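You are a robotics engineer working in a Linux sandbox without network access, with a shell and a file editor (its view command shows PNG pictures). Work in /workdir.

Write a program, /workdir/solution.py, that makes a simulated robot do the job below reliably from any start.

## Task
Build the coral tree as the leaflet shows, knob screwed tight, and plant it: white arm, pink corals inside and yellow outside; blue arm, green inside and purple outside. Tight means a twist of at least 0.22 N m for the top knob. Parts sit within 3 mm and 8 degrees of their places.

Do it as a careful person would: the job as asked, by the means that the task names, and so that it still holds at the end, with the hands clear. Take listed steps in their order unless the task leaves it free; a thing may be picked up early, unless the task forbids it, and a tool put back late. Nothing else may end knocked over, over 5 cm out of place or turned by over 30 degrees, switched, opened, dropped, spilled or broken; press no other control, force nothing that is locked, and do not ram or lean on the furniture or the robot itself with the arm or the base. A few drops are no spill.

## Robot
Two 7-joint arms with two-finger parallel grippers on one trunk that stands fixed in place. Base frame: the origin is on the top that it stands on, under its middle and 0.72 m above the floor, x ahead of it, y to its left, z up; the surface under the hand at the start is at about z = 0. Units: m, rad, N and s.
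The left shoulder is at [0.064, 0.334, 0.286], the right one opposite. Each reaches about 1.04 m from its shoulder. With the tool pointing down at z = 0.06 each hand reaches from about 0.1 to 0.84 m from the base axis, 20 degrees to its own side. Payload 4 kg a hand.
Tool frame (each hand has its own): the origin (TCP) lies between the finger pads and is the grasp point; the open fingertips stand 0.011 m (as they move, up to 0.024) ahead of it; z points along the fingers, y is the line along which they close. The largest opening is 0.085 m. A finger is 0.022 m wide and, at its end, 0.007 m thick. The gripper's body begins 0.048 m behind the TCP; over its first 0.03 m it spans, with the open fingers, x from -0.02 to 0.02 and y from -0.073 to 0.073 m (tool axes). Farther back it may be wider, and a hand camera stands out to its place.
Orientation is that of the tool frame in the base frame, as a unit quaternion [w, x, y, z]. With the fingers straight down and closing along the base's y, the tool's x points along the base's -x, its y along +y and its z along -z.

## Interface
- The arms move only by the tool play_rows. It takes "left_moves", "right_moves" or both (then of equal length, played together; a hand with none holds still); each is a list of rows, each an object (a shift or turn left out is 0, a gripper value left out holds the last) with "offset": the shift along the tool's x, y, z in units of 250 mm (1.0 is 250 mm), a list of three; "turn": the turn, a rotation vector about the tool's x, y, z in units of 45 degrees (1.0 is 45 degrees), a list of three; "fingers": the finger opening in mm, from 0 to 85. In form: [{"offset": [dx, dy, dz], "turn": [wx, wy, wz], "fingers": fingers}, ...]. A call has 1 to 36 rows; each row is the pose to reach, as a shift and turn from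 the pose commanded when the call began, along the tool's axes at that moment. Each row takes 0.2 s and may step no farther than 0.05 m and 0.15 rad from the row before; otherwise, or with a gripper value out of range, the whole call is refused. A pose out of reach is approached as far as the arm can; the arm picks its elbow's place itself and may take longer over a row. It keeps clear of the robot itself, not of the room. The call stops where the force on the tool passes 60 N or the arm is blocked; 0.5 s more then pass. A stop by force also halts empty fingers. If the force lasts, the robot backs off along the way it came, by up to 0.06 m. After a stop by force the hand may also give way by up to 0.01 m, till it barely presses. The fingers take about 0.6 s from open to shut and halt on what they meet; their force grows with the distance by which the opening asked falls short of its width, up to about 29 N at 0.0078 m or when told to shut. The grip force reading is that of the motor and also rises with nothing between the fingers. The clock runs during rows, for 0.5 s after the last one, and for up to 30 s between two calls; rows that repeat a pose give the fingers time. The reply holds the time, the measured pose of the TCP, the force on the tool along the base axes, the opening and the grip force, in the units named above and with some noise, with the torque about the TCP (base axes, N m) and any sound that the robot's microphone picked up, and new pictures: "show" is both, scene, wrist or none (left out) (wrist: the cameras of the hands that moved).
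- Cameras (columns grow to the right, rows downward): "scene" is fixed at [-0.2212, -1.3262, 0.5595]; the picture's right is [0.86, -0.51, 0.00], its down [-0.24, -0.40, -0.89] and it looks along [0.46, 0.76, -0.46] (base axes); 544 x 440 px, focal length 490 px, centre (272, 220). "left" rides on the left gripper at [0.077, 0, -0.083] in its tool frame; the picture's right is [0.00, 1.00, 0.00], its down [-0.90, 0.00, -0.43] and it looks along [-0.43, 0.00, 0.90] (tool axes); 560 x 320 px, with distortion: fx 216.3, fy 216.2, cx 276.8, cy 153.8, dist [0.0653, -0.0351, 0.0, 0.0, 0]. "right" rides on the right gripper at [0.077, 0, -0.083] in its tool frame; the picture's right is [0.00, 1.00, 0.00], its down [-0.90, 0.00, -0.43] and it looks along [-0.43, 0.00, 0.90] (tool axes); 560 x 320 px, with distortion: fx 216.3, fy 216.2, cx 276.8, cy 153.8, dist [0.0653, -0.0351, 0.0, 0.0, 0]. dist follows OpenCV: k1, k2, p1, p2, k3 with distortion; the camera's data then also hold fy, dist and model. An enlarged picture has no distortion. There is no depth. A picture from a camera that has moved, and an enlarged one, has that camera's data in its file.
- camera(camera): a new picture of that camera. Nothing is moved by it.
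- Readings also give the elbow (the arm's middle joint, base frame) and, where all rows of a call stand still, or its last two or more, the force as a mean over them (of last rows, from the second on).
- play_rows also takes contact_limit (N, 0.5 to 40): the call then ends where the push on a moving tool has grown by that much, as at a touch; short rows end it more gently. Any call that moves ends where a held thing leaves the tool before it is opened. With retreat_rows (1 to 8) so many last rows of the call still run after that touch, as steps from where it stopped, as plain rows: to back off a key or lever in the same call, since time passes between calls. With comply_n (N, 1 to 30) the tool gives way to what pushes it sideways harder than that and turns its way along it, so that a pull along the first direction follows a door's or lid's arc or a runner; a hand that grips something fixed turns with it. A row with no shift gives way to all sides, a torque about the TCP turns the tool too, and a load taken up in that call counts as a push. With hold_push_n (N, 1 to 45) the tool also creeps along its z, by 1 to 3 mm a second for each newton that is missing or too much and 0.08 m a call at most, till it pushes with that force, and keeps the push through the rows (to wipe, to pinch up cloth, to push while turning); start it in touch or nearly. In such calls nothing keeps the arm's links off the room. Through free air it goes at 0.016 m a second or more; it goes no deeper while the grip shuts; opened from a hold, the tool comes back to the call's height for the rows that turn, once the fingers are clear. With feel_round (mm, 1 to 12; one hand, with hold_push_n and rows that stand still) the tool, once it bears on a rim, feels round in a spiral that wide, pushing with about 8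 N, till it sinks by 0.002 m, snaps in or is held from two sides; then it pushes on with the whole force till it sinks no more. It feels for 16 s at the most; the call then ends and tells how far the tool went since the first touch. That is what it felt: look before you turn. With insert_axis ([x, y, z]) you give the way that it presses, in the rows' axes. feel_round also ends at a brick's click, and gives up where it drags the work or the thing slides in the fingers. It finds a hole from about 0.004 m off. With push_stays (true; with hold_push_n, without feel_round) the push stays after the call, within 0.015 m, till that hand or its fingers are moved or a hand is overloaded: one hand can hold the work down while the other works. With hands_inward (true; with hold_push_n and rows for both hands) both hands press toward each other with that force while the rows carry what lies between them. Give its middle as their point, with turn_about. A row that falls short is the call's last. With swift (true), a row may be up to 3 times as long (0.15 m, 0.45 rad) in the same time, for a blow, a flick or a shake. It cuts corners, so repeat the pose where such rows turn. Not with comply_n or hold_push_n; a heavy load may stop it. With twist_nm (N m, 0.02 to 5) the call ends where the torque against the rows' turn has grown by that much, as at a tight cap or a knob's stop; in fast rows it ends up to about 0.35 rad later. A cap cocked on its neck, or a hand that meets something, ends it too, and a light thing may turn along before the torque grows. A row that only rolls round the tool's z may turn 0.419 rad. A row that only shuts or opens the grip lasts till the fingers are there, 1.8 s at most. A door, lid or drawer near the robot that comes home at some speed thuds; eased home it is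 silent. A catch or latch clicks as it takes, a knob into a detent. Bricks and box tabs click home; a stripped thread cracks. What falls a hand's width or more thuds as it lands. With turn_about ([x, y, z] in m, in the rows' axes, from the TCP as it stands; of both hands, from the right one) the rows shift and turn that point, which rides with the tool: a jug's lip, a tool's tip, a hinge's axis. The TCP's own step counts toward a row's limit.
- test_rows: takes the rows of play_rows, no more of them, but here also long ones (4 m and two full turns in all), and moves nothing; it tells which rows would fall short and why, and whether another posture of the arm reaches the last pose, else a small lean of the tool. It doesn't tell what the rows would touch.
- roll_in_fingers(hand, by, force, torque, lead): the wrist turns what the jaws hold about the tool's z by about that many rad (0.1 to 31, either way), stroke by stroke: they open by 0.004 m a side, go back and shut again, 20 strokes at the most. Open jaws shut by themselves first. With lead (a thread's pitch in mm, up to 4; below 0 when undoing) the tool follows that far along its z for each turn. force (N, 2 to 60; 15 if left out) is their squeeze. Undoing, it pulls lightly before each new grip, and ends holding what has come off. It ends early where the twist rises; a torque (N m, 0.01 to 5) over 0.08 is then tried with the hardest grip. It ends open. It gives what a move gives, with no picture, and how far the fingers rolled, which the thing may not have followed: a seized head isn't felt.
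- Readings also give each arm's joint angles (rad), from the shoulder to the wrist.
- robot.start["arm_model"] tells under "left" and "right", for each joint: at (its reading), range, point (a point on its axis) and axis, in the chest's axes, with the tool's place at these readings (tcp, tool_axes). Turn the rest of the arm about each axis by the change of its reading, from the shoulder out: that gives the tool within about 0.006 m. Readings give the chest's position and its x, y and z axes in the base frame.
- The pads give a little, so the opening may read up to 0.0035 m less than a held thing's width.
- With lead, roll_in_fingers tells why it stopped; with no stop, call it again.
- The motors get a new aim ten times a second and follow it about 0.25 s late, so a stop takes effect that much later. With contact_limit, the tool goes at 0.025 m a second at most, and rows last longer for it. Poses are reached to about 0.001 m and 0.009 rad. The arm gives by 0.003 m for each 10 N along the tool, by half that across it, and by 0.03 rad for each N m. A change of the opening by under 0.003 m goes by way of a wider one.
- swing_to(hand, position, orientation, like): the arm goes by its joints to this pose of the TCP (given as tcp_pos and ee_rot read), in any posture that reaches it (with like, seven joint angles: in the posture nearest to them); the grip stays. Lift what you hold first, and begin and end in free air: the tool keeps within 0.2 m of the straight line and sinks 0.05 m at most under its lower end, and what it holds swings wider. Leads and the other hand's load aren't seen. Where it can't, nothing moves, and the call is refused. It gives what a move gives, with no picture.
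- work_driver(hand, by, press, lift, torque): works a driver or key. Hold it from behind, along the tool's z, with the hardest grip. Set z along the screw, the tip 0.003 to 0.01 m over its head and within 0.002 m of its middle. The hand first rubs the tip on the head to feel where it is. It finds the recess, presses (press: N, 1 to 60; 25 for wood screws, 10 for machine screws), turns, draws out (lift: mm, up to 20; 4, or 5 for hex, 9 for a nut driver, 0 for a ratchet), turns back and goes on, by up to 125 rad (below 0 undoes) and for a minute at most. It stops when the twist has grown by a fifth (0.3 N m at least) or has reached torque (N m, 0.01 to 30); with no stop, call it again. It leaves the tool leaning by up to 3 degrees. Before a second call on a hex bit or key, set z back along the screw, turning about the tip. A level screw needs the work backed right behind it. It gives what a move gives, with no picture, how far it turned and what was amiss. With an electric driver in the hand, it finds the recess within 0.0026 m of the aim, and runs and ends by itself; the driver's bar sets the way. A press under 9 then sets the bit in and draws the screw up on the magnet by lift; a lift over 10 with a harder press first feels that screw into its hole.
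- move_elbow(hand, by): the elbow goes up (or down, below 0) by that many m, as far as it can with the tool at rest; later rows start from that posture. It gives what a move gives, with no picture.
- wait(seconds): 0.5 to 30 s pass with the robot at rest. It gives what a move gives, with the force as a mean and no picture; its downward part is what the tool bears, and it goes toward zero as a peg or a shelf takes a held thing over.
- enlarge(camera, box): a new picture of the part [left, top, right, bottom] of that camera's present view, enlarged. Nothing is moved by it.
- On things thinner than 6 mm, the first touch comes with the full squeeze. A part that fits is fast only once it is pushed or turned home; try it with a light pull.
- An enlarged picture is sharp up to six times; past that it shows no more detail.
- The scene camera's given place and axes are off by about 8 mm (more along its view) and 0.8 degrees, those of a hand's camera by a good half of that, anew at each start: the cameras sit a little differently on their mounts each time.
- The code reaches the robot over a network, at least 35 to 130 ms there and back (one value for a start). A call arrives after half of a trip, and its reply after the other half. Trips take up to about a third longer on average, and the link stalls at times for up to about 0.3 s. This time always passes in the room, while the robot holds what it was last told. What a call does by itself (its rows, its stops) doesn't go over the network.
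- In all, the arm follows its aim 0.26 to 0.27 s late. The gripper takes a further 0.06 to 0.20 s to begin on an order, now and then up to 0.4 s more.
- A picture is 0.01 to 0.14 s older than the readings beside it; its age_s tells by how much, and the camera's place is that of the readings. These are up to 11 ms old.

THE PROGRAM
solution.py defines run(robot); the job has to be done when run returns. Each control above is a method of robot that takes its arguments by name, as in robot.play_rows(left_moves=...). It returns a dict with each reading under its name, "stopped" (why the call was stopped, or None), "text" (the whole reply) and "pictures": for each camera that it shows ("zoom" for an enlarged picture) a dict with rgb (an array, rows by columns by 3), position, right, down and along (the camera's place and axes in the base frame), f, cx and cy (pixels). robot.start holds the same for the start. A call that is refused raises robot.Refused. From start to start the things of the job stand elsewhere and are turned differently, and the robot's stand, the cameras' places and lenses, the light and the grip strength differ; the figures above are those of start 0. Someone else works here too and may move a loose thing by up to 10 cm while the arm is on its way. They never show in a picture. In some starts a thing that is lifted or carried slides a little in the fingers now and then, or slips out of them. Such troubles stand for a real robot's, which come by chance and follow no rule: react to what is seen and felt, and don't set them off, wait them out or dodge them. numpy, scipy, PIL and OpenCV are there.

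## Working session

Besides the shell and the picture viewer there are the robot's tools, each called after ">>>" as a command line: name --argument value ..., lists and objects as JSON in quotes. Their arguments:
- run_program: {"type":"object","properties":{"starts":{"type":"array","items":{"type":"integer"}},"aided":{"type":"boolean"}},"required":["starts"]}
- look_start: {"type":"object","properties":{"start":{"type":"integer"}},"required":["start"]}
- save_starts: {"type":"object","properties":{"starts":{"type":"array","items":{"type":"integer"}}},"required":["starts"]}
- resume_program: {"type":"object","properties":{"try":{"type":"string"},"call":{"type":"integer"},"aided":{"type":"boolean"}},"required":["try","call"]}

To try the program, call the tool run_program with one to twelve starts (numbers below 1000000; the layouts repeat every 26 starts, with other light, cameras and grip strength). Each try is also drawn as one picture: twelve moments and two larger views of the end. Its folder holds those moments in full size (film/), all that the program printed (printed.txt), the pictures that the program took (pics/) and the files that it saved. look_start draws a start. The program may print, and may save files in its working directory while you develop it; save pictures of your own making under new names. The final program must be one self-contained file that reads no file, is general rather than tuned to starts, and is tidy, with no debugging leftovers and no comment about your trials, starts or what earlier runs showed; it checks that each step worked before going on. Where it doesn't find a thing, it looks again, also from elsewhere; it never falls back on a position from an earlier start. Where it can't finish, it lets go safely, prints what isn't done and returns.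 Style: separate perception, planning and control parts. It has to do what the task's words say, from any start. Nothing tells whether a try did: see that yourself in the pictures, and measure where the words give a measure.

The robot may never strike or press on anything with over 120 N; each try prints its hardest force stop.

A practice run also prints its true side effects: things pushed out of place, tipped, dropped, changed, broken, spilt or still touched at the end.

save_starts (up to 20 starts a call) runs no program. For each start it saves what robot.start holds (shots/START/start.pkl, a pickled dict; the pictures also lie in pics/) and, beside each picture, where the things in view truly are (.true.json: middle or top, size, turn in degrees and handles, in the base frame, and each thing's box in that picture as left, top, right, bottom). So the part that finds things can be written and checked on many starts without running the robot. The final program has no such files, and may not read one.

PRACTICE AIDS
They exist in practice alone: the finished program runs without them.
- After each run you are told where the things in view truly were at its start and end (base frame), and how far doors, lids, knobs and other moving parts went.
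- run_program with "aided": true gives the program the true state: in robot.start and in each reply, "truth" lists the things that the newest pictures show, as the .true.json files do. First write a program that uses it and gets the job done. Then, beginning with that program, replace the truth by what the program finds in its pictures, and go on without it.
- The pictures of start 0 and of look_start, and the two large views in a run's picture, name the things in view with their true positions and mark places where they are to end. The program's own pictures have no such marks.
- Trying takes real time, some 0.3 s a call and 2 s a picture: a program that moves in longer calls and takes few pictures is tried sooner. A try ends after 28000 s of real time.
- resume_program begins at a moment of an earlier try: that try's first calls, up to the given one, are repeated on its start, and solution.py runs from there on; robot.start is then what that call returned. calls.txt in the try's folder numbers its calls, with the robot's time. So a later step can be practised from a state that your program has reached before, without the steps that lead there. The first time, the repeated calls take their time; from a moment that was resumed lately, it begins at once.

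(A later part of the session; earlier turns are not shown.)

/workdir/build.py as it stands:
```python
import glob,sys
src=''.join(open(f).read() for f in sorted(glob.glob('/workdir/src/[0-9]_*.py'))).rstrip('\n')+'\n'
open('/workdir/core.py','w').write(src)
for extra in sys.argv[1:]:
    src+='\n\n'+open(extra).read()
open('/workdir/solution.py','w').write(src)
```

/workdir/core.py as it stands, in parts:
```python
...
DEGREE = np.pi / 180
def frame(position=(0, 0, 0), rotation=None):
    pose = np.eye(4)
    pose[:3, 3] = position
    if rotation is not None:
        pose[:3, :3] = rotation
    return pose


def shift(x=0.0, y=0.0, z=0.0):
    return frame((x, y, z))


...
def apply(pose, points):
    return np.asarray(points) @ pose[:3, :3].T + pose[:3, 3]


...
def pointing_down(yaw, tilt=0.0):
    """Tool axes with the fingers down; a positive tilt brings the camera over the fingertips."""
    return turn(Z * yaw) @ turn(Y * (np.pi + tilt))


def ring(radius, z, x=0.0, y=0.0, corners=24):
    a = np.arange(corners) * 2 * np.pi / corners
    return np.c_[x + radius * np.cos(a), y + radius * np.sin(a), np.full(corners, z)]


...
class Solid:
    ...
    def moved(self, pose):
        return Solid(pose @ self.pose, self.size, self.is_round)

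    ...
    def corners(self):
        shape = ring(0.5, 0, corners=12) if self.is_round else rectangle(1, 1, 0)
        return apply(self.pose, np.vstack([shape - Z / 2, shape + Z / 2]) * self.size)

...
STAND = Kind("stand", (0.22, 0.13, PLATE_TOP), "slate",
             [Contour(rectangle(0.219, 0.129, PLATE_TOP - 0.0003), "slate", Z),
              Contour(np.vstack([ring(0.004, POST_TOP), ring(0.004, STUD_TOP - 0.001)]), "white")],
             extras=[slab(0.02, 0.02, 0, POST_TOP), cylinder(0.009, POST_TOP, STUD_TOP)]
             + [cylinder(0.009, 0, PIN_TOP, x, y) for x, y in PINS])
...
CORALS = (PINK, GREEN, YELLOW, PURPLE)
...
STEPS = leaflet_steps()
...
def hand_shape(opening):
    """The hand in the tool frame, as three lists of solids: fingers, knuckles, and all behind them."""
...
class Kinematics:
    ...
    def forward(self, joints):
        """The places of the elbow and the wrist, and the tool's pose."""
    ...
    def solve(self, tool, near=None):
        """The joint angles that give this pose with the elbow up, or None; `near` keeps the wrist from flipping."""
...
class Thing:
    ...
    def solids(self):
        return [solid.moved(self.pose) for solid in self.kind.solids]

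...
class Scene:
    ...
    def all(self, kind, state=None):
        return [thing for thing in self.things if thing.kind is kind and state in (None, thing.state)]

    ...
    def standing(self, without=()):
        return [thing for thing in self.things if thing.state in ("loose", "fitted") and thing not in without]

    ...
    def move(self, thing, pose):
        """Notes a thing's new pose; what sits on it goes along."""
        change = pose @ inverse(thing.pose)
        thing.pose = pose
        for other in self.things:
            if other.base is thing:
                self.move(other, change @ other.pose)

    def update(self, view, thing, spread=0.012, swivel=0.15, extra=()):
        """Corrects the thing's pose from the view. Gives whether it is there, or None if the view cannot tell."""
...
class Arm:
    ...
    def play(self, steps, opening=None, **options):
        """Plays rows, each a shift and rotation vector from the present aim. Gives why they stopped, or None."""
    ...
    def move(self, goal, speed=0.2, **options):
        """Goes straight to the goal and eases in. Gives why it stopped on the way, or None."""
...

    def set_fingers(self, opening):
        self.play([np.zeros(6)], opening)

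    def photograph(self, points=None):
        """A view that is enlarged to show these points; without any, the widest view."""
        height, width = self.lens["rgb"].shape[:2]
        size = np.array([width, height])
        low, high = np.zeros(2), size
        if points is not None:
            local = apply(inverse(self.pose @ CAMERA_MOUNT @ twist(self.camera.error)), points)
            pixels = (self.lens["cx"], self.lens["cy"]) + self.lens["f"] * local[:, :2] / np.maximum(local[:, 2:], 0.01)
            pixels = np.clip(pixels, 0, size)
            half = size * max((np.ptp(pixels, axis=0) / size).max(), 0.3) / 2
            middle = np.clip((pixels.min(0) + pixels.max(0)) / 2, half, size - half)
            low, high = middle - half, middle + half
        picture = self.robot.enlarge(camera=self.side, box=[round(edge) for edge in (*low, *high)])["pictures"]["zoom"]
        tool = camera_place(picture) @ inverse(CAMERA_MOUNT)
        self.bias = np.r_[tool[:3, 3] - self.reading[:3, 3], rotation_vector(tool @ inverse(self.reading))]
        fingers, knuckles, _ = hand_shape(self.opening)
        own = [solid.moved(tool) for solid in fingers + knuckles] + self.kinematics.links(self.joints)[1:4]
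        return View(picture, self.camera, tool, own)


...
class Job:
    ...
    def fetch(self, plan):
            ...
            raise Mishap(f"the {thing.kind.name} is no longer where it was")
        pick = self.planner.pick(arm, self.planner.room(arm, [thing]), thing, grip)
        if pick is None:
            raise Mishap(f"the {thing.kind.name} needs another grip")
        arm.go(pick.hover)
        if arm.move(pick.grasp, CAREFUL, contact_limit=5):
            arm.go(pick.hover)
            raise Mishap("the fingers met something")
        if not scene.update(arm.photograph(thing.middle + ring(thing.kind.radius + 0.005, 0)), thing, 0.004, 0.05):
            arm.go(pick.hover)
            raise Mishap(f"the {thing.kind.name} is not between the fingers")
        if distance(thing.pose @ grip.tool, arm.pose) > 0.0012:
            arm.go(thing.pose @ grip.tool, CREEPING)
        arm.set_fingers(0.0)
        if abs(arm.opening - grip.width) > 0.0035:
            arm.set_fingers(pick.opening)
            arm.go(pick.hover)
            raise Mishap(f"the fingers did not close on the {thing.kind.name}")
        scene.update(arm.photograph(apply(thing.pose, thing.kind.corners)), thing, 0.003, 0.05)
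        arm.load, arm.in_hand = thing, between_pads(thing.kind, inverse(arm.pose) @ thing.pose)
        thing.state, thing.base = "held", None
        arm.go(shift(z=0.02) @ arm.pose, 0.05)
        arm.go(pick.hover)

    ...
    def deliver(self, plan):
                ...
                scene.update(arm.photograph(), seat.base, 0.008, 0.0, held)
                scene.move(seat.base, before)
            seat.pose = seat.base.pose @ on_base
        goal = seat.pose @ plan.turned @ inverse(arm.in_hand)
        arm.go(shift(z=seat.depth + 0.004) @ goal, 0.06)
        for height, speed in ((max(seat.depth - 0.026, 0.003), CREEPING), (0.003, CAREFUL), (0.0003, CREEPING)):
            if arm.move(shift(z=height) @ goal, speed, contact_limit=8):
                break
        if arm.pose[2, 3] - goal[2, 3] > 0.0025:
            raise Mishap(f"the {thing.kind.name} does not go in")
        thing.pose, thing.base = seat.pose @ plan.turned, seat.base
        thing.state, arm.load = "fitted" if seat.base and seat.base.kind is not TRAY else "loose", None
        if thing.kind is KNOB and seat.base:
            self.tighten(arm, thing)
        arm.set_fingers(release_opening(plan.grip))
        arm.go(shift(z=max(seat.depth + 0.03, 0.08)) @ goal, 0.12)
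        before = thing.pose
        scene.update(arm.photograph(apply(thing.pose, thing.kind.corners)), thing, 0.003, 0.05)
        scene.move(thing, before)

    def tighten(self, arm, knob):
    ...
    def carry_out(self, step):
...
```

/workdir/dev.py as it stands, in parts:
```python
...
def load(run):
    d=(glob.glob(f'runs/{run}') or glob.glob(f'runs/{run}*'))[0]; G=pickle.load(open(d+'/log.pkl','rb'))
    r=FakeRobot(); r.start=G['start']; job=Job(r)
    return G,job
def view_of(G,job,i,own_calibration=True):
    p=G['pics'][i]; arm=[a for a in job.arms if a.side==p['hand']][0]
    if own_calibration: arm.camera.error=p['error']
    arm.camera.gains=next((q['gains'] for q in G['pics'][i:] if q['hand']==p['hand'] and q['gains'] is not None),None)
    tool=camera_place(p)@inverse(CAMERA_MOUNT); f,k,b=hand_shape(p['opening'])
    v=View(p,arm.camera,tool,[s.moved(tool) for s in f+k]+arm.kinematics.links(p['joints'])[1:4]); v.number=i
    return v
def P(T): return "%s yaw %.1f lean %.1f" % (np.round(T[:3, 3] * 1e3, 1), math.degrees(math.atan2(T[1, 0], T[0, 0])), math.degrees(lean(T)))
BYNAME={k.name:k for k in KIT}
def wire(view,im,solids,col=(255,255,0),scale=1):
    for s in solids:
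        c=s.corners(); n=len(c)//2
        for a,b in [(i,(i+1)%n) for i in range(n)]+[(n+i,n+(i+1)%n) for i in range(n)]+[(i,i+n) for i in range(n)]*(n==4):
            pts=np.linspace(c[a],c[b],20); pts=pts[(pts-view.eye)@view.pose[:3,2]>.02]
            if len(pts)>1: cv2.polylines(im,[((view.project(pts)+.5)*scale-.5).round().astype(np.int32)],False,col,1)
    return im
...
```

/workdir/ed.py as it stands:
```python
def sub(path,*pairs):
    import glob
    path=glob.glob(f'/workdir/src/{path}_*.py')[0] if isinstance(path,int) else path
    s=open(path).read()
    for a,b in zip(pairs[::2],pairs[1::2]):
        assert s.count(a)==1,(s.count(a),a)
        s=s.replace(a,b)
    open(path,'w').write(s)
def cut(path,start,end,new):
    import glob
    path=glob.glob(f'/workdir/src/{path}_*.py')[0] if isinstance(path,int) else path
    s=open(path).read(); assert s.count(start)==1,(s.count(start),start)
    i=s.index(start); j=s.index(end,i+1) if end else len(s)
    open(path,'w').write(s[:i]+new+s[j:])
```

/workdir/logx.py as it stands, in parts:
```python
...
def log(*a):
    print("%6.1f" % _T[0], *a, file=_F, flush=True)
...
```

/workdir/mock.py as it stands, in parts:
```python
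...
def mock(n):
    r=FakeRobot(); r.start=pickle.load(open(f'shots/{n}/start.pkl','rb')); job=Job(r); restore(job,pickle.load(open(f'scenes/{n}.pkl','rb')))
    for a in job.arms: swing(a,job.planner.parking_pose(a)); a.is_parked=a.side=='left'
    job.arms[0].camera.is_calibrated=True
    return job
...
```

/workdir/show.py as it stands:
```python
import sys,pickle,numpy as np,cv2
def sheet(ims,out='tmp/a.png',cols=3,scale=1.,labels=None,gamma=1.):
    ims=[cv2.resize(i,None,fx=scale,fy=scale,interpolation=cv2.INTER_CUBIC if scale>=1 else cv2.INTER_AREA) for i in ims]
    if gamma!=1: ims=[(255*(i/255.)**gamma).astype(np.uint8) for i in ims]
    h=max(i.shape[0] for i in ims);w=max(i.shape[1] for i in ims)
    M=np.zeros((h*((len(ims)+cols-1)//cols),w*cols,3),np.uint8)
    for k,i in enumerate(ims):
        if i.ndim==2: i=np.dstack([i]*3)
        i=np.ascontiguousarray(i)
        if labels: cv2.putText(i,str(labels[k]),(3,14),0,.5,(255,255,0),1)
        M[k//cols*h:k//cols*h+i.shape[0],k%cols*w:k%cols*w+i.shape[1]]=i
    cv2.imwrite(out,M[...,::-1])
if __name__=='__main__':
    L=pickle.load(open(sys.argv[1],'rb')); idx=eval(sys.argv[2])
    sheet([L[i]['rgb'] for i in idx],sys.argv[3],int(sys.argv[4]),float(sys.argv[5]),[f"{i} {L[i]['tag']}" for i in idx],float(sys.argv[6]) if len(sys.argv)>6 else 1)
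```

```bash
cd /workdir; cat > lg.sh <<'E'
#!/bin/bash
# lg.sh RUN [from-pattern]
sed -n "/${2:-FETCH}/,\$p" runs/$1/log.txt | sed -e 's/ q \[.*\]//' -e 's/bias.*//' -e 's/  */ /g' -e 's/\[ /[/g' -e 's/ \]/]/g' -e "s/'contact_limit'/cl/" -e 's/the force on the tool changed by as much as was asked/CONTACT/' | sed '/Traceback/,$d' | cut -c1-${3:-200}
E
chmod +x lg.sh; ./lg.sh 014_start1; ./lg.sh 014_start19 | grep -v "play\|swing"; python - <<'E'
from dev import *
ims=[]
for d,idx in (('014_start1',range(7,12)),('014_start19',(17,18,19,20))):
    G,job=load(d)
    for i in idx:
        v=view_of(G,job,i); im=v.raw.copy(); p=G['pics'][i]
        for n,pose,st in p['things']:
            if st!='held' and BYNAME[n] not in CORALS: wire(v,im,[s.moved(pose) for s in BYNAME[n].solids])
        if p['load']: wire(v,im,[s.moved(v.tool@p['load'][1]) for s in BYNAME[p['load'][0]].solids],(255,0,0))
        ims.append(im)
sheet(ims,'tmp/a.png',3,1.0)
E
```

```text
 51.9 FETCH ballast weight right tilt -12 off -0 gap 11 cost 1.66 (pick 1.07) from [412.5 -389.8 0.] yaw -4.3 lean 0.0 to [289.2 -592.4 12.] yaw -0.0 lean 0.0
 63.3 play 1 #17 r [288. -524. 219.8] yaw 90.1 lean 174.8 err [-0.5 -0.2 -0.2] F [-0.15 -0.1 0.12] M [0. 0.02 -0.04] op 82.1 
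 74.0 swing #18 r [411.9 -391.8 102.5] yaw -93.9 lean 167.8 err [-0.5 -0. -0.] F [0.3 -0.1 0.4] M [0. -0.01 0.03] op 82.1
 74.0 pic 7 run/carry_out/_fetch/fetch 
 74.0 seen ballast weight q 0.82 sight 1.00 col 0.98 d [0.86 0.5 0.] tool [-0.55 -0.83 0.12] rot [0.07 0. 0.33]
 75.1 play 2 #20 r [412.3 -391.2 102.5] yaw -94.7 lean 168.3 err [-0.9 0. 0.] F [0.4 0.7 0.2] M [-0.03 -0.01 -0.01] op 82.1 
 78.9 play 16 {cl: 5} #21 r [412.9 -390.7 22.5] yaw -94.6 lean 168.2 err [-0.3 0.5 0.] F [0.1 -0.3 0.4] M [0.03 0. 0.04] op 82.1 
 78.9 pic 8 run/carry_out/_fetch/fetch 
 78.9 seen ballast weight q 0.60 sight 1.00 col 0.72 d [-0.15 -2.09 0.] tool [2.05 -0.02 -0.43] rot [0.05 -0. 0.23]
 80.0 play 2 #23 r [413. -394.1 22.1] yaw -94.6 lean 168.3 err [-0.1 -0.8 -0.3] F [-0.3 -0.6 0.] M [-0.01 0.01 0.02] op 82.1 
 81.7 play 1 #24 r [412.8 -393.8 22.8] yaw -94.8 lean 168.0 err [-0.3 -0.5 0.4] F [-0.12 0.39 0.3] M [-0.12 -0.1 -0.02] op 59.6 
 81.7 pic 9 run/carry_out/_fetch/fetch 
 81.7 seen ballast weight q 0.68 sight 0.88 col 0.55 d [-0.14 -0.4 0.] tool [0.4 0.1 -0.08] rot [-0.04 -0. -0.2]
 83.2 play 4 #26 r [412.6 -394.1 42.] yaw -94.8 lean 167.9 err [-0.1 -0.2 -0.3] F [0.2 -0.7 -4.9] M [-0.06 0. 0.03] op 59.6 
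 84.4 play 3 #27 r [411.5 -391.6 102.5] yaw -94.8 lean 168.0 err [-1.7 -0.4 0.1] F [0.5 0.1 -4.5] M [-0.04 0.03 0.03] op 59.6 
 86.0 play 5 #28 r [410.6 -391.5 259.3] yaw -94.8 lean 168.0 err [-0.9 0.1 -0.7] F [-0.1 0. -5.2] M [-0.02 0.02 -0.01] op 59.6 
 88.7 swing #29 r [288.8 -595.1 219.9] yaw -90.0 lean 168.2 err [-0.4 -0.6 -0.1] F [0.6 -0.2 -4.4] M [-0.03 0.05 -0.04] op 59.6
 90.3 play 5 #30 r [289.2 -594.9 85.3] yaw -90.0 lean 168.2 err [0. -0.4 -0.] F [-0.2 0.7 -4.9] M [0. -0.02 0.] op 59.6 
 90.3 pic 10 carry_out/deliver/check_load 
 90.3 seen ballast weight q 0.73 sight 0.89 col 0.43 d [0.49 3.74 -1.58] tool [-3.33 -0.49 2.31] rot [0.01 1.4 -0.06]
 90.3 pic 11 run/run/carry_out/deliver 
 90.3 seen stand q 0.76 sight 0.36 col 0.92 d [-0.13 0.4 0.] tool [-0.39 0.13 0.08] rot [-0.07 -0. -0.35]
 91.9 play 4 #33 r [290.1 -594. 58.3] yaw -89.9 lean 168.1 err [0.9 0.5 -1.] F [0.1 -0.5 -4.4] M [0. 0.03 0.02] op 59.6 
 93.6 play 12 {cl: 8} #34 r [288.4 -594.2 55.4] yaw -89.9 lean 168.2 err [-0.8 0.3 -0.] F [-1. 0.4 -3.] M [-0.04 -0.03 0.03] op 59.6 stopped in row 5 (right hand): CONTACT; the commanded pose now lies
 50.5 FETCH ballast weight right tilt -12 off 0 gap 11 cost 0.96 (pick 0.00) from [412.3 28.9 0.] yaw 162.8 lean 0.0 to [339.8 -242.2 12.] yaw 180.0 lean 0.0
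 74.2 pic 7 run/carry_out/_fetch/fetch 
 74.2 seen ballast weight q 0.88 sight 1.00 col 0.99 d [-0.23 0.13 0.] tool [-0.05 0.26 0.01] rot [-0.01 0. -0.07]
 79.0 pic 8 run/carry_out/_fetch/fetch 
 79.0 seen ballast weight q 0.66 sight 1.00 col 0.84 d [-0.26 -0.32 0.] tool [0.37 0.15 -0.08] rot [0.11 -0. 0.51]
 80.9 pic 9 run/carry_out/_fetch/fetch 
 80.9 seen ballast weight q 0.66 sight 0.79 col 0.65 d [0.37 0.01 0.] tool [-0.11 -0.35 0.02] rot [-0.16 0. -0.75]
 90.5 pic 10 carry_out/deliver/check_load 
 90.5 seen ballast weight q 0.72 sight 0.80 col 0.51 d [0.18 1.32 -0.69] tool [-1.15 -0.18 0.94] rot [-0.07 1.54 0.04]
 90.5 pic 11 run/run/carry_out/deliver 
 90.5 seen stand q 0.90 sight 0.35 col 0.96 d [-0.6 -0.49 0.] tool [0.48 0.6 -0.1] rot [-0.02 0. -0.08]
 99.3 pic 12 run/run/carry_out/deliver 
 99.3 seen ballast weight q 0.41 sight 0.76 col 0.66 d [0.05 -1.22 0.] tool [1.19 -0.05 -0.25] rot [-0.12 -0. -0.55]
 99.3 FETCH ballast weight right tilt -12 off -0 gap 11 cost 0.88 (pick 0.32) from [166.4 -22.2 0.] yaw 157.6 lean 0.0 to [339.9 -98.2 12.] yaw 180.0 lean 0.0
 108.2 pic 13 run/carry_out/_fetch/fetch 
 108.2 seen ballast weight q 0.88 sight 1.00 col 0.99 d [-0.33 -0.49 0.] tool [-0.57 -0.11 0.12] rot [-0.02 0. -0.07]
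 113.1 pic 14 run/carry_out/_fetch/fetch 
 113.1 seen ballast weight q 0.80 sight 1.00 col 0.91 d [0.25 1.13 0.] tool [1.12 -0.21 -0.24] rot [0.04 -0. 0.17]
 114.9 pic 15 run/carry_out/_fetch/fetch 
 114.9 seen ballast weight q 0.79 sight 0.78 col 0.56 d [-0.26 -0.02 0.] tool [-0.12 -0.23 0.02] rot [-0.04 0. -0.18]
 120.2 pic 16 carry_out/deliver/check_load 
 120.2 seen ballast weight q 0.72 sight 0.80 col 0.05 d [0.13 -1.88 -0.84] tool [-1.66 0.13 1.21] rot [-0.01 1.2 0.08]
 120.2 pic 17 run/run/carry_out/deliver 
 120.2 seen stand q 0.95 sight 0.31 col 0.91 d [0.79 0.51 0.] tool [0.5 0.78 -0.11] rot [-0.1 -0. -0.47]
 129.1 pic 18 run/run/carry_out/deliver 
 129.1 seen ballast weight q 0.39 sight 0.76 col 0.67 d [-0.38 1.24 0.] tool [1.21 -0.38 -0.26] rot [0.14 -0. 0.68]
 129.1 FETCH long collar right tilt -52 off 6 gap 11 cost 3.87 (pick 1.29) from [283.4 -324.4 0.] yaw 1.2 lean 0.0 to [339.8 -170.2 12.] yaw -90.0 lean 0.0
 136.2 pic 19 run/carry_out/_fetch/fetch 
 136.2 seen long collar q 0.93 sight 1.00 col 0.81 d [0.5 0.17 0.] tool [0.31 -0.16 -0.4] rot [0.17 0. 0.13]
 141.3 pic 20 run/carry_out/_fetch/fetch 
```

View /workdir/tmp/a.png

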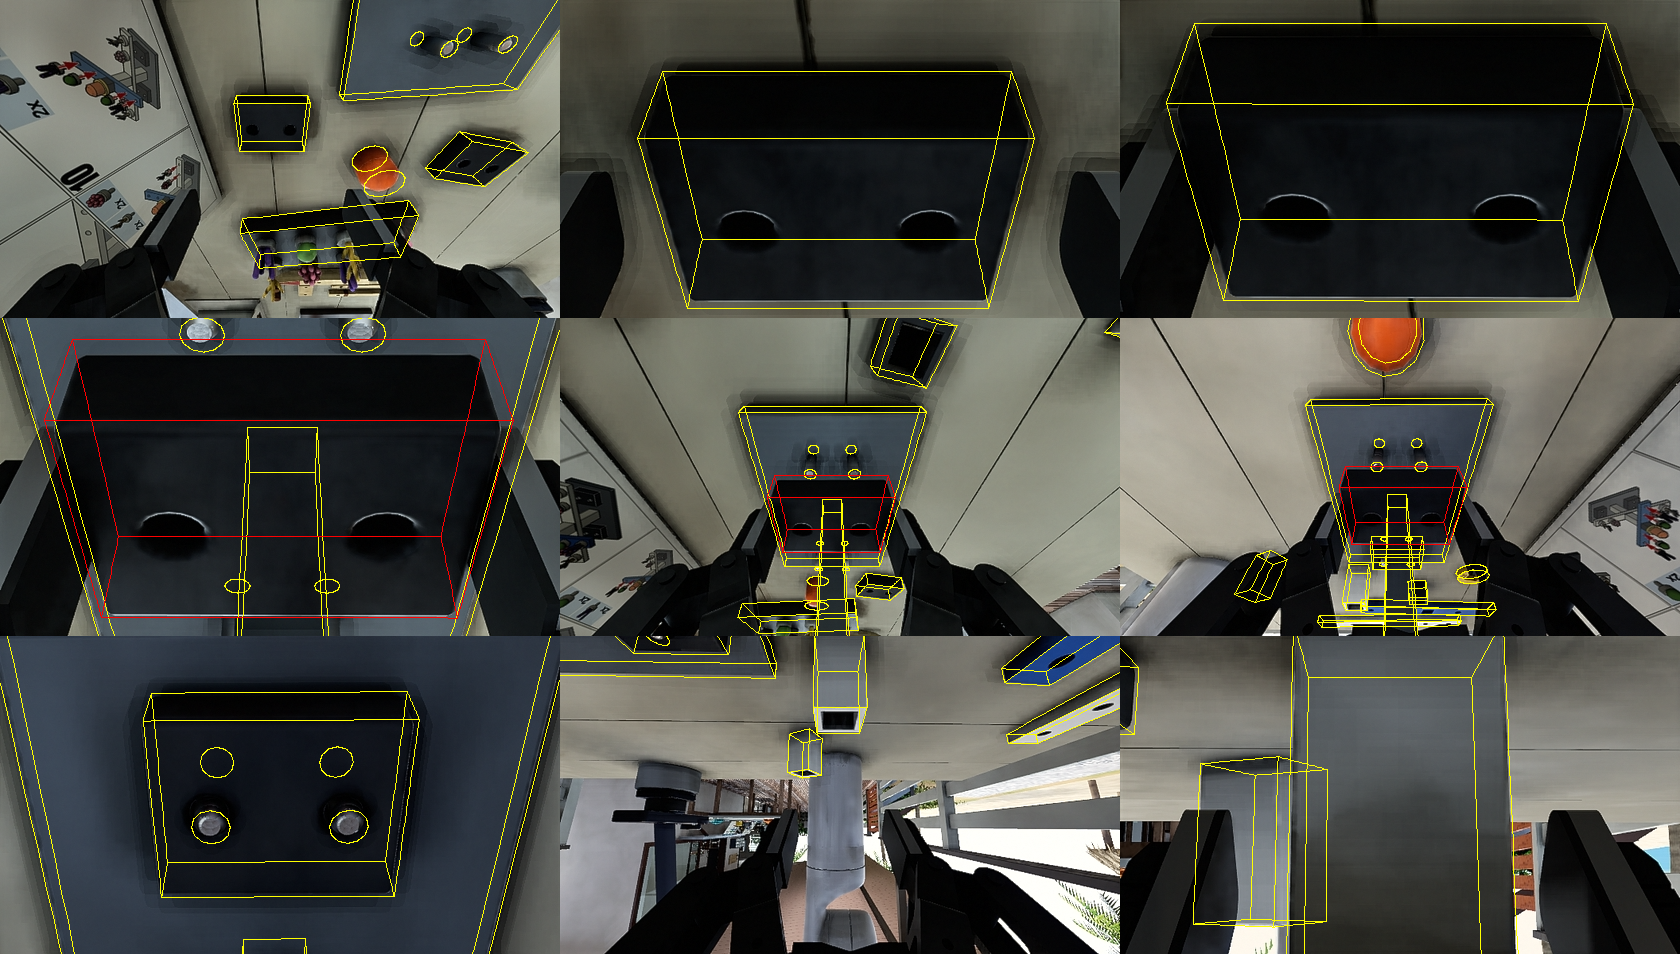

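```bash
cd /workdir; grep -o "stopped in row.*" runs/014_start1/log.txt; ./lg.sh 014_start19 | sed -n '16,24p'; python - <<'E'
from ed import *
cut(7,'''        if not scene.update(arm.photograph(thing.middle + ring(thing.kind.radius + 0.005, 0)), thing, 0.004, 0.05):''','''        arm.set_fingers(0.0)''','''        before = thing.pose
        scene.update(arm.photograph(), thing, 0.004, 0.05)
        scene.move(thing, before)
''')
sub(7,'''        scene.update(arm.photograph(apply(thing.pose, thing.kind.corners)), thing, 0.003, 0.05)
        arm.load,''','''        scene.update(arm.photograph(apply(thing.pose, thing.kind.corners)), thing, 0.003, 0.05)
        scene.move(thing, before)
        arm.load,''','''        if arm.pose[2, 3] - goal[2, 3] > 0.0025:
''','''        if arm.pose[2, 3] - goal[2, 3] > 0.0025:
            arm.feel()
        if arm.pose[2, 3] - goal[2, 3] > 0.0025:
''')
sub(6,'''    def set_fingers(self''','''    def feel(self):
        """Presses the held thing on the rim that it has met and feels round for the way in."""
        self.play([np.zeros(6)] * 2, hold_push_n=8, feel_round=5, insert_axis=list(-self.aim[2, :3]))
        self.aim = frame(self.reading[:3, 3], self.aim[:3, :3])

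    def set_fingers(self''',"(np.ptp(pixels, axis=0) / size).max(), 0.3) / 2","min(1.2 * (np.ptp(pixels, axis=0) / size).max(), 1), 0.3) / 2")
E
python build.py logx.py
```

```text
stopped in row 5 (right hand): the force on the tool changed by as much as was asked; the commanded pose now lies on the row's line, as far along as the tool got
 85.2 play 5 #30 r [411.2 28.7 260.2] yaw -107.2 lean 168.1 err [-0.4 0.8 0.2] F [0.3 -1.2 -5.1] M [0.01 0.01 0.01] op 60.1 
 88.9 swing #31 r [339.8 -243.3 220.4] yaw -89.9 lean 168.3 err [-0. 0.1 0.4] F [-0.3 0.2 -4.6] M [-0.03 -0.02 -0.01] op 60.1
 90.5 play 5 #32 r [339.5 -244.3 84.7] yaw -89.9 lean 168.3 err [-0.3 -0.9 -0.9] F [0.2 0.3 -5.5] M [-0.01 0.01 -0.02] op 60.1 
 90.5 pic 10 carry_out/deliver/check_load 
 90.5 seen ballast weight q 0.72 sight 0.80 col 0.51 d [0.18 1.32 -0.69] tool [-1.15 -0.18 0.94] rot [-0.07 1.54 0.04]
 90.5 pic 11 run/run/carry_out/deliver 
 90.5 seen stand q 0.90 sight 0.35 col 0.96 d [-0.6 -0.49 0.] tool [0.48 0.6 -0.1] rot [-0.02 0. -0.08]
 92.1 play 4 #35 r [339.6 -243.1 59.1] yaw -89.9 lean 168.1 err [-0.2 0.2 -0.4] F [0. -0.5 -3.4] M [0.02 0.03 -0.01] op 60.1 
 94.9 play 11 {cl: 8} #36 r [340.8 -243.5 37.9] yaw -89.9 lean 168.1 err [1. -0.2 0.4] F [0. 0.7 -4.6] M [0.03 -0.01 0.] op 60.1 
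```

>>> run_program --starts '[1,19]' --aided true

```text
start 1: the program ran to its end; ended at 144 s after 53 calls; force stops 0; side effects: none; picture: runs/015_start1/film.png
truly, at the start (base frame, m): ballast weight middle [0.215, -0.334, 0.008], turned -106.0 degrees; ballast weight middle [0.414, -0.389, 0.008], turned -94.0 degrees; long collar middle [0.109, -0.686, 0.025], turned -103.0 degrees; white arm middle [0.368, -0.911, 0.006], turned 14.0 degrees; long collar middle [0.244, -0.737, 0.025], turned -85.0 degrees; blue arm middle [0.231, -0.799, 0.006], turned 3.0 degrees; short collar middle [0.247, -0.668, 0.013], turned -103.0 degrees; number tag middle [0.409, -0.709, 0.004], turned -63.0 degrees; pink coral middle [0.274, -0.232, 0.033], turned -83.0 degrees; pink coral middle [0.374, -0.163, 0.033], turned -33.0 degrees; yellow coral middle [0.428, -0.156, 0.041], turned -83.0 degrees; yellow coral middle [0.328, -0.225, 0.041], turned -33.0 degrees; green coral middle [0.267, -0.176, 0.029], turned -83.0 degrees; green coral middle [0.381, -0.218, 0.029], turned -33.0 degrees; purple coral middle [0.321, -0.17, 0.037], turned -83.0 degrees; purple coral middle [0.435, -0.212, 0.037], turned -33.0 degrees
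truly, at the end (base frame, m): ballast weight middle [0.215, -0.334, 0.008], turned -106.0 degrees; ballast weight middle [0.29, -0.592, 0.02], turned -90.0 degrees; long collar middle [0.109, -0.686, 0.025], turned -103.0 degrees; white arm middle [0.368, -0.911, 0.006], turned 14.0 degrees; long collar middle [0.244, -0.737, 0.025], turned -85.0 degrees; blue arm middle [0.231, -0.799, 0.006], turned 3.0 degrees; short collar middle [0.247, -0.668, 0.013], turned -103.0 degrees; number tag middle [0.409, -0.709, 0.004], turned -63.0 degrees; pink coral middle [0.274, -0.232, 0.033], turned -83.0 degrees; pink coral middle [0.374, -0.163, 0.033], turned -33.0 degrees; yellow coral middle [0.428, -0.156, 0.041], turned -83.0 degrees; yellow coral middle [0.328, -0.225, 0.041], turned -33.0 degrees; green coral middle [0.267, -0.176, 0.029], turned -83.0 degrees; green coral middle [0.381, -0.218, 0.029], turned -33.0 degrees; purple coral middle [0.321, -0.17, 0.037], turned -83.0 degrees; purple coral middle [0.435, -0.212, 0.037], turned -33.0 degrees
Traceback (most recent call last):
  File "solution.py", line 1682, in run
    _run(_Spy(robot))
    ~~~~^^^^^^^^^^^^^
  File "solution.py", line 1610, in run
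    job.carry_out(step)
    ~~~~~~~~~~~~~^^^^^^
  File "solution.py", line 1602, in carry_out
    self.fetch(best)
    ~~~~~~~~~~^^^^^^
  File "solution.py", line 1669, in _fetch
    log("FETCH", _plan(p)); _LOG["events"].append((_Spy.n, _snap(j))); return _f(j, p)
                                                                              ~~^^^^^^
  File "solution.py", line 1523, in fetch
    raise Mishap(f"the {thing.kind.name} needs another grip")
<run_path>.Mishap: the ballast weight needs another grip

sim 144 s, real 121 s, 53 calls, 19 pictures

start 19: the program ran to its end; ended at 379 s after 226 calls; force stops 0; side effects: coral knob is still touched; picture: runs/015_start19/film.png
truly, at the start (base frame, m): ballast weight middle [0.167, -0.022, 0.008], turned -112.0 degrees; ballast weight middle [0.412, 0.029, 0.008], turned -107.0 degrees; long collar middle [0.159, -0.289, 0.025], turned -62.0 degrees; white arm middle [0.326, -0.553, 0.006], turned 2.0 degrees; long collar middle [0.284, -0.324, 0.025], turned -89.0 degrees; blue arm middle [0.402, -0.472, 0.006], turned -4.0 degrees; short collar middle [0.376, -0.379, 0.013], turned -84.0 degrees; number tag middle [0.459, -0.332, 0.004], turned -106.0 degrees; pink coral middle [0.137, 0.134, 0.033], turned -80.0 degrees; pink coral middle [0.233, 0.208, 0.033], turned -30.0 degrees; yellow coral middle [0.286, 0.218, 0.041], turned -80.0 degrees; yellow coral middle [0.19, 0.143, 0.041], turned -30.0 degrees; green coral middle [0.127, 0.189, 0.029], turned -80.0 degrees; green coral middle [0.243, 0.153, 0.029], turned -30.0 degrees; purple coral middle [0.18, 0.198, 0.037], turned -80.0 degrees; purple coral middle [0.297, 0.163, 0.037], turned -30.0 degrees
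truly, at the end (base frame, m): ballast weight middle [0.341, -0.098, 0.02], turned -90.0 degrees; ballast weight middle [0.341, -0.243, 0.02], turned -90.0 degrees; long collar middle [0.34, -0.17, 0.099], turned 0.0 degrees; white arm middle [0.34, -0.17, 0.068], turned 90.0 degrees; long collar middle [0.341, -0.171, 0.037], turned 180.0 degrees; blue arm middle [0.34, -0.17, 0.13], turned 0.0 degrees; short collar middle [0.34, -0.17, 0.149], turned -90.0 degrees; number tag middle [0.341, -0.17, 0.165], turned 0.0 degrees; pink coral middle [0.137, 0.134, 0.033], turned -80.0 degrees; pink coral middle [0.233, 0.208, 0.033], turned -30.0 degrees; yellow coral middle [0.286, 0.218, 0.041], turned -80.0 degrees; yellow coral middle [0.19, 0.143, 0.041], turned -30.0 degrees; green coral middle [0.243, 0.153, 0.029], turned -30.0 degrees; purple coral middle [0.297, 0.163, 0.037], turned -30.0 degrees; top knob middle [0.323, 0.035, 0.128], turned -90.0 degrees; plug rack middle [0.212, 0.176, 0.012], turned -80.0 degrees
cent call last):
  File "solution.py", line 1682, in run
    _run(_Spy(robot))
    ~~~~^^^^^^^^^^^^^
  File "solution.py", line 1610, in run
    job.carry_out(step)
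    ~~~~~~~~~~~~~^^^^^^
  File "solution.py", line 1600, in carry_out
    self.deliver(best)
    ~~~~~~~~~~~~^^^^^^
  File "solution.py", line 1553, in deliver
    self.travel(arm, above_seat(seat.pose @ plan.turned @ inverse(arm.in_hand), seat))
    ~~~~~~~~~~~^^^^^^^^^^^^^^^^^^^^^^^^^^^^^^^^^^^^^^^^^^^^^^^^^^^^^^^^^^^^^^^^^^^^^^^
  File "solution.py", line 1413, in travel
    self.follow_route(arm, goal)
    ~~~~~~~~~~~~~~~~~^^^^^^^^^^^
  File "solution.py", line 1429, in follow_route
    arm.swing(end)
    ~~~~~~~~~^^^^^
  File "solution.py", line 1627, in g
    r = f(self, *a, **k)
  File "solution.py", line 1359, in swing
    raise Mishap(str(refusal)) from refusal
<run_path>.Mishap: it found no way there; nothing moved

sim 379 s, real 408 s, 225 calls, 63 pictures
```

```bash
cd /workdir; ./lg.sh 015_start19 "FETCH long" 150 | grep "FETCH\|seen\|CONTACT\|!!\|text" | sed 's/ tool \[[^]]*\]//' | awk '{$1="";print}'; grep "swing\|play" runs/015_start19/log.txt | tail -6 | cut -c1-230; cat > ov.py <<'E'
from dev import *
G,job=load(sys.argv[1]); ims=[]; L=G['pics']; idx=[i for i in eval(sys.argv[2]) if i<len(L)]
a=sys.argv[3:]+[None]*3
for i in idx:
    v=view_of(G,job,i); im=v.raw.copy(); p=L[i]
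    if a[2]!='load':
      for n,pose,st in p['things']:
        if st!='held': wire(v,im,[s.moved(pose) for s in BYNAME[n].solids[:1 if BYNAME[n] in CORALS else 3]])
    if p['load']: wire(v,im,[s.moved(v.tool@p['load'][1]) for s in BYNAME[p['load'][0]].solids[:1]],(255,0,0))
    ims.append(im)
sheet(ims,'tmp/a.png',int(a[0] or 4),float(a[1] or .7),[str(i) for i in idx])
E
python ov.py 015_start19 "[j for i,p in enumerate(L) if 'check_load' in p['tag'] for j in (i,i+1)][4:]" 4 .75 load
```

```text
 FETCH long collar right tilt -52 off 6 gap 11 cost 3.87 (pick 1.29) from [283.4 -324.2 0.] yaw 0.9 lean 0.0 to [339.8 -170.3 12.] yaw -90.0 lea
 seen long collar q 0.87 sight 1.00 col 0.78 d [-0.4 -0.17 0.] rot [0.06 -0. 0.05]
 seen long collar q 0.00 sight 0.00 col 0.00 d [-0.56 -0.28 -0.39] rot [-0.1 -0.01 -0.11]
 seen stand q 0.78 sight 0.17 col 0.86 d [0.26 -0.71 0.] rot [-0.42 -0. -0.33]
 FETCH white arm right tilt -24 off 35 gap 11 cost 1.62 (pick 0.04) from [325.6 -552.8 0.] yaw 2.3 lean 0.0 to [339.8 -170.3 62.] yaw 90.0 lean
 seen white arm q 0.98 sight 0.73 col 1.00 d [-0.51 0.17 0.] rot [-0.02 -0. -0.04]
 seen white arm q 0.94 sight 0.57 col 0.99 d [0.14 0.31 0.] rot [0.01 0. 0.02]
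 seen white arm q 0.95 sight 0.39 col 0.94 d [0.22 1.02 0.] rot [0.01 0. 0.03]
 seen white arm q 0.62 sight 0.40 col 0.86 d [0.02 -0.93 -0.57] rot [0. -0.5 0.02]
 seen white arm q 0.98 sight 0.33 col 0.79 d [-0.24 0.5 0.] rot [0.02 0. 0.04]
 FETCH long collar right tilt -35 off 5 gap 11 cost 1.28 (pick 0.32) from [159.2 -288.8 0.] yaw 28.0 lean 0.0 to [180. -37. 0.] yaw 30.0 lean 0.
 seen long collar q 0.98 sight 1.00 col 0.99 d [-0.38 -0.17 0.] rot [0.03 0. 0.05]
 seen long collar q 0.54 sight 0.88 col 0.27 d [-1.65 -0.77 0.] rot [0.75 0. 1.08]
 seen long collar q 0.82 sight 0.45 col 0.08 d [-2.26 0.85 0.] rot [-1.75 -0. -2.51]
 seen long collar q 0.79 sight 0.45 col 0.09 d [-1.34 -0.89 -0.1] rot [0. 0.06 -0.02]
 seen long collar q 0.75 sight 1.00 col 0.98 d [0.35 0.82 0.] rot [0.16 -0. 0.24]
 FETCH long collar right tilt -52 off 6 gap 11 cost 2.56 (pick 0.33) from [180. -37. 0.] yaw 30.0 lean 0.0 to [339.8 -170.3 74.] yaw 90.0 lean 0
 seen long collar q 0.69 sight 1.00 col 0.83 d [0.22 0.7 0.] rot [-0.08 0. -0.06]
 seen long collar q 0.00 sight 0.00 col 0.00 d [0.07 0.38 0.07] rot [0.12 0.04 0.06]
 seen stand q 0.80 sight 0.15 col 0.86 d [0.34 0.5 0.] rot [-0.07 0. -0.06]
 FETCH blue arm right tilt -12 off -33 gap 11 cost 0.92 (pick 0.00) from [402.1 -471.7 0.] yaw 176.2 lean 0.0 to [339.8 -170.3 124.] yaw -180.0
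 seen blue arm q 0.98 sight 0.93 col 1.00 d [-0.23 -0.42 0.] rot [-0.01 0. -0.03]
 seen blue arm q 0.92 sight 0.78 col 1.00 d [-0.33 0.61 0.] rot [0.01 -0. 0.05]
 seen blue arm q 0.90 sight 0.53 col 1.00 d [-0.58 0.6 0.] rot [0.02 0. 0.09]
 seen blue arm q 0.69 sight 0.54 col 1.00 d [-0.43 -0.16 -0.14] rot [-0.09 -0.14 0.05]
 seen stand q 0.98 sight 0.31 col 0.39 d [0.84 -0.3 0.] rot [0.01 0. 0.03]
 seen blue arm q 0.89 sight 0.71 col 1.00 d [-0.72 0.43 0.] rot [0. 0. 0.02]
 FETCH short collar right tilt -12 off -0 gap 11 cost 0.81 (pick 0.00) from [376.2 -379.6 0.] yaw 4.8 lean 0.0 to [339.8 -170.3 136.] yaw 0.0 le
 seen short collar q 0.89 sight 1.00 col 0.98 d [-0.4 0.36 0.] rot [-0.34 0. -1.59]
 seen short collar q 0.77 sight 0.97 col 1.00 d [-0.05 1.11 0.] rot [0.2 -0. 0.92]
 seen short collar q 0.65 sight 0.67 col 1.00 d [0.26 -0.25 0.] rot [0. 0. 0.01]
 seen short collar q 0.76 sight 0.67 col 1.00 d [0.9 -0.26 0.34] rot [-0.06 -1.33 -0.03]
 seen stand q 0.81 sight 0.53 col 0.62 d [0.25 0.01 0.] rot [0. 0. 0.01]
 seen short collar q 0.64 sight 0.61 col 0.84 d [-0.31 -2.4 0.] rot [-0.15 -0. -0.69]
 FETCH number tag right tilt -0 off -0 gap 11 cost 0.32 (pick 0.01) from [458.4 -332.3 0.] yaw 74.9 lean 0.0 to [339.8 -170.3 161.] yaw -180.0 l
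 seen number tag q 0.99 sight 1.00 col 1.00 d [-0.01 -0.25 0.] rot [-0. -0. 0.85]
 seen number tag q 0.98 sight 1.00 col 1.00 d [0.09 0.3 0.] rot [0. 0. -0.]
 seen number tag q 0.87 sight 0.84 col 1.00 d [0.18 -0.02 0.] rot [0. 0. -0.06]
 seen number tag q 0.44 sight 0.85 col 1.00 d [-0.14 0.07 0.31] rot [0.08 0.71 0.07]
 seen stand q 0.97 sight 0.44 col 0.58 d [0.26 0.12 0.] rot [-0. 0. -0.02]
 seen number tag q 0.87 sight 0.91 col 1.00 d [0.65 0.14 0.] rot [-0. 0. -0.1]
 FETCH top knob right tilt 45 off -4 gap 11 cost 3.61 (pick 1.83) from [332.3 -18.5 0.] yaw -32.9 lean 0.0 to [340. 63. 0.] yaw -120.0 lean 0.0
 seen top knob q 0.92 sight 0.74 col 0.82 d [0.51 -0.24 0.] rot [-1.06 0. 1.07]
 seen top knob q 0.92 sight 0.39 col 0.44 d [-0.35 0.48 0.] rot [1.21 -0. -1.22]
 !! swing Mishap('it found no way there; nothing moved')
 378.6   play 3  #225 r [321.5  39.2 141. ] yaw -79.7 lean 135.1 err [-0.4 -1.1  1. ] F [ 0.5 -0.4  0. ] M [-0.04  0.02 -0.01] op 35.9 q [ 1.21  0.99  0.01  1.1   0.38  1.74 -2.66] 
 378.6 !! swing Mishap('it found no way there; nothing moved')
  File "solution.py", line 1356, in swing
    stopped = self.read(self.robot.swing_to(hand=self.side, position=list(aim[:3, 3]), orientation=list(quaternion),
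    arm.swing(end)
  File "solution.py", line 1359, in swing
```

View /workdir/tmp/a.png

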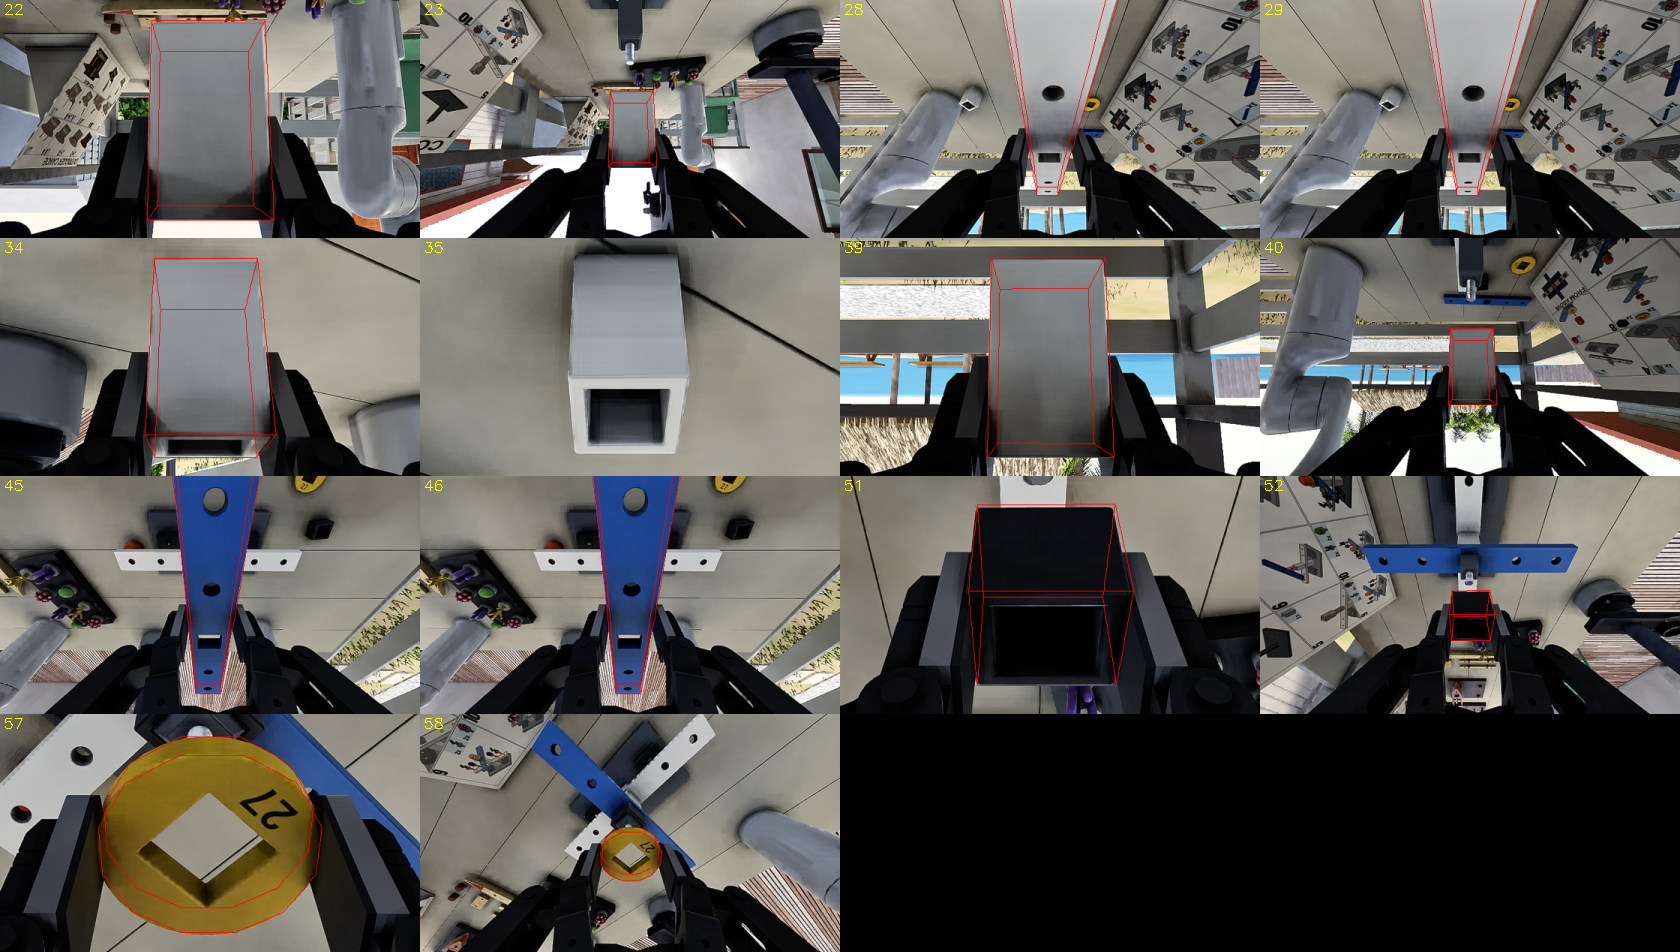

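```bash
cd /workdir; cat > topview.py <<'E'
from dev import *
def top(job,extra=(),s=900):
    st=job.scene.all(STAND)[0].middle; im=np.full((int(.85*s),int(1.2*s),3),255,np.uint8)
    def px(p): return np.c_[(st[1]+.62-p[:,1])*s,(.72-p[:,0])*s].astype(np.int32)
    def poly(sol,col,fill=False):
        c=sol.corners(); h=cv2.convexHull(px(c))
        cv2.fillConvexPoly(im,h,col) if fill else cv2.polylines(im,[h],True,col,1)
    for x in job.scene.leaflet[:1]+job.scene.unknown[::2]: poly(x,(220,220,220),True)
    for x in job.scene.fixtures: poly(x,(150,150,150),True)
    C=dict(slate=(100,120,150),dark=(0,0,0),white=(170,170,170),blue=(0,0,255),yellow=(220,200,0),orange=(255,120,0),pink=(255,100,150),green=(0,180,0),purple=(120,0,200))
    for t in job.scene.standing():
        for x in t.solids: poly(x,C[t.kind.colour])
    for x in extra: poly(x,(255,0,0))
    return im
E
cat > t8.py <<'E'
from mock import *
from topview import top
ims=[]
for n in (0,8,3,4,1,19):
    job=mock(n); ex=[]
    try:
        for step in STEPS[:3 if n in (0,3,4,8) else 0]: job.carry_out(step)
    except Exception as e:
        a=job.arms[0]
        if a.load: ex=[s.moved(a.pose) for l in hand_shape(a.opening) for s in l]; print(n,P(a.pose),a.joints)
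    ims.append(top(job,ex,620))
sheet(ims,'tmp/a.png',2,1.0)
k=job.arms[0].kinematics
T=shift(.3215,.0392,.141)@pointing_down((180-79.7)*DEGREE,45*DEGREE); print(P(T),k.solve(T))
T=shift(.34,.063,.07)@pointing_down((180-79.7-87)*DEGREE,45*DEGREE); print(P(T),k.solve(T),k.forward(k.solve(T))[:2]); print(k.low,k.high,k.lengths,k.shoulder)
E
python t8.py
```

```text
3 [ 151.4 -326.7  125.2] yaw 21.4 lean 128.0 [ 0.28  0.65 -0.    2.24  0.08  1.15  0.02]
4 [109.  -37.2 105.7] yaw 160.1 lean 156.0 [ 0.98  0.4  -0.    2.29 -0.69  0.67  2.41]
[321.5  39.2 141. ] yaw -79.7 lean 135.0 [ 1.21  0.99 -0.    1.1   0.38  1.75 -2.67]
[340.  63.  70.] yaw -166.7 lean 135.0 [ 0.73  1.18 -0.    0.9  -0.35  1.76  2.7 ] (array([ 0.35, -0.07,  0.44]), array([0.55, 0.11, 0.29]))
[-3.05 -2.2  -3.05  0.03 -3.05 -2.04 -3.05] [3.05 2.2  3.05 2.53 3.05 2.04 3.05] [0.42 0.31 0.31] [ 0.06 -0.33  0.29]
```

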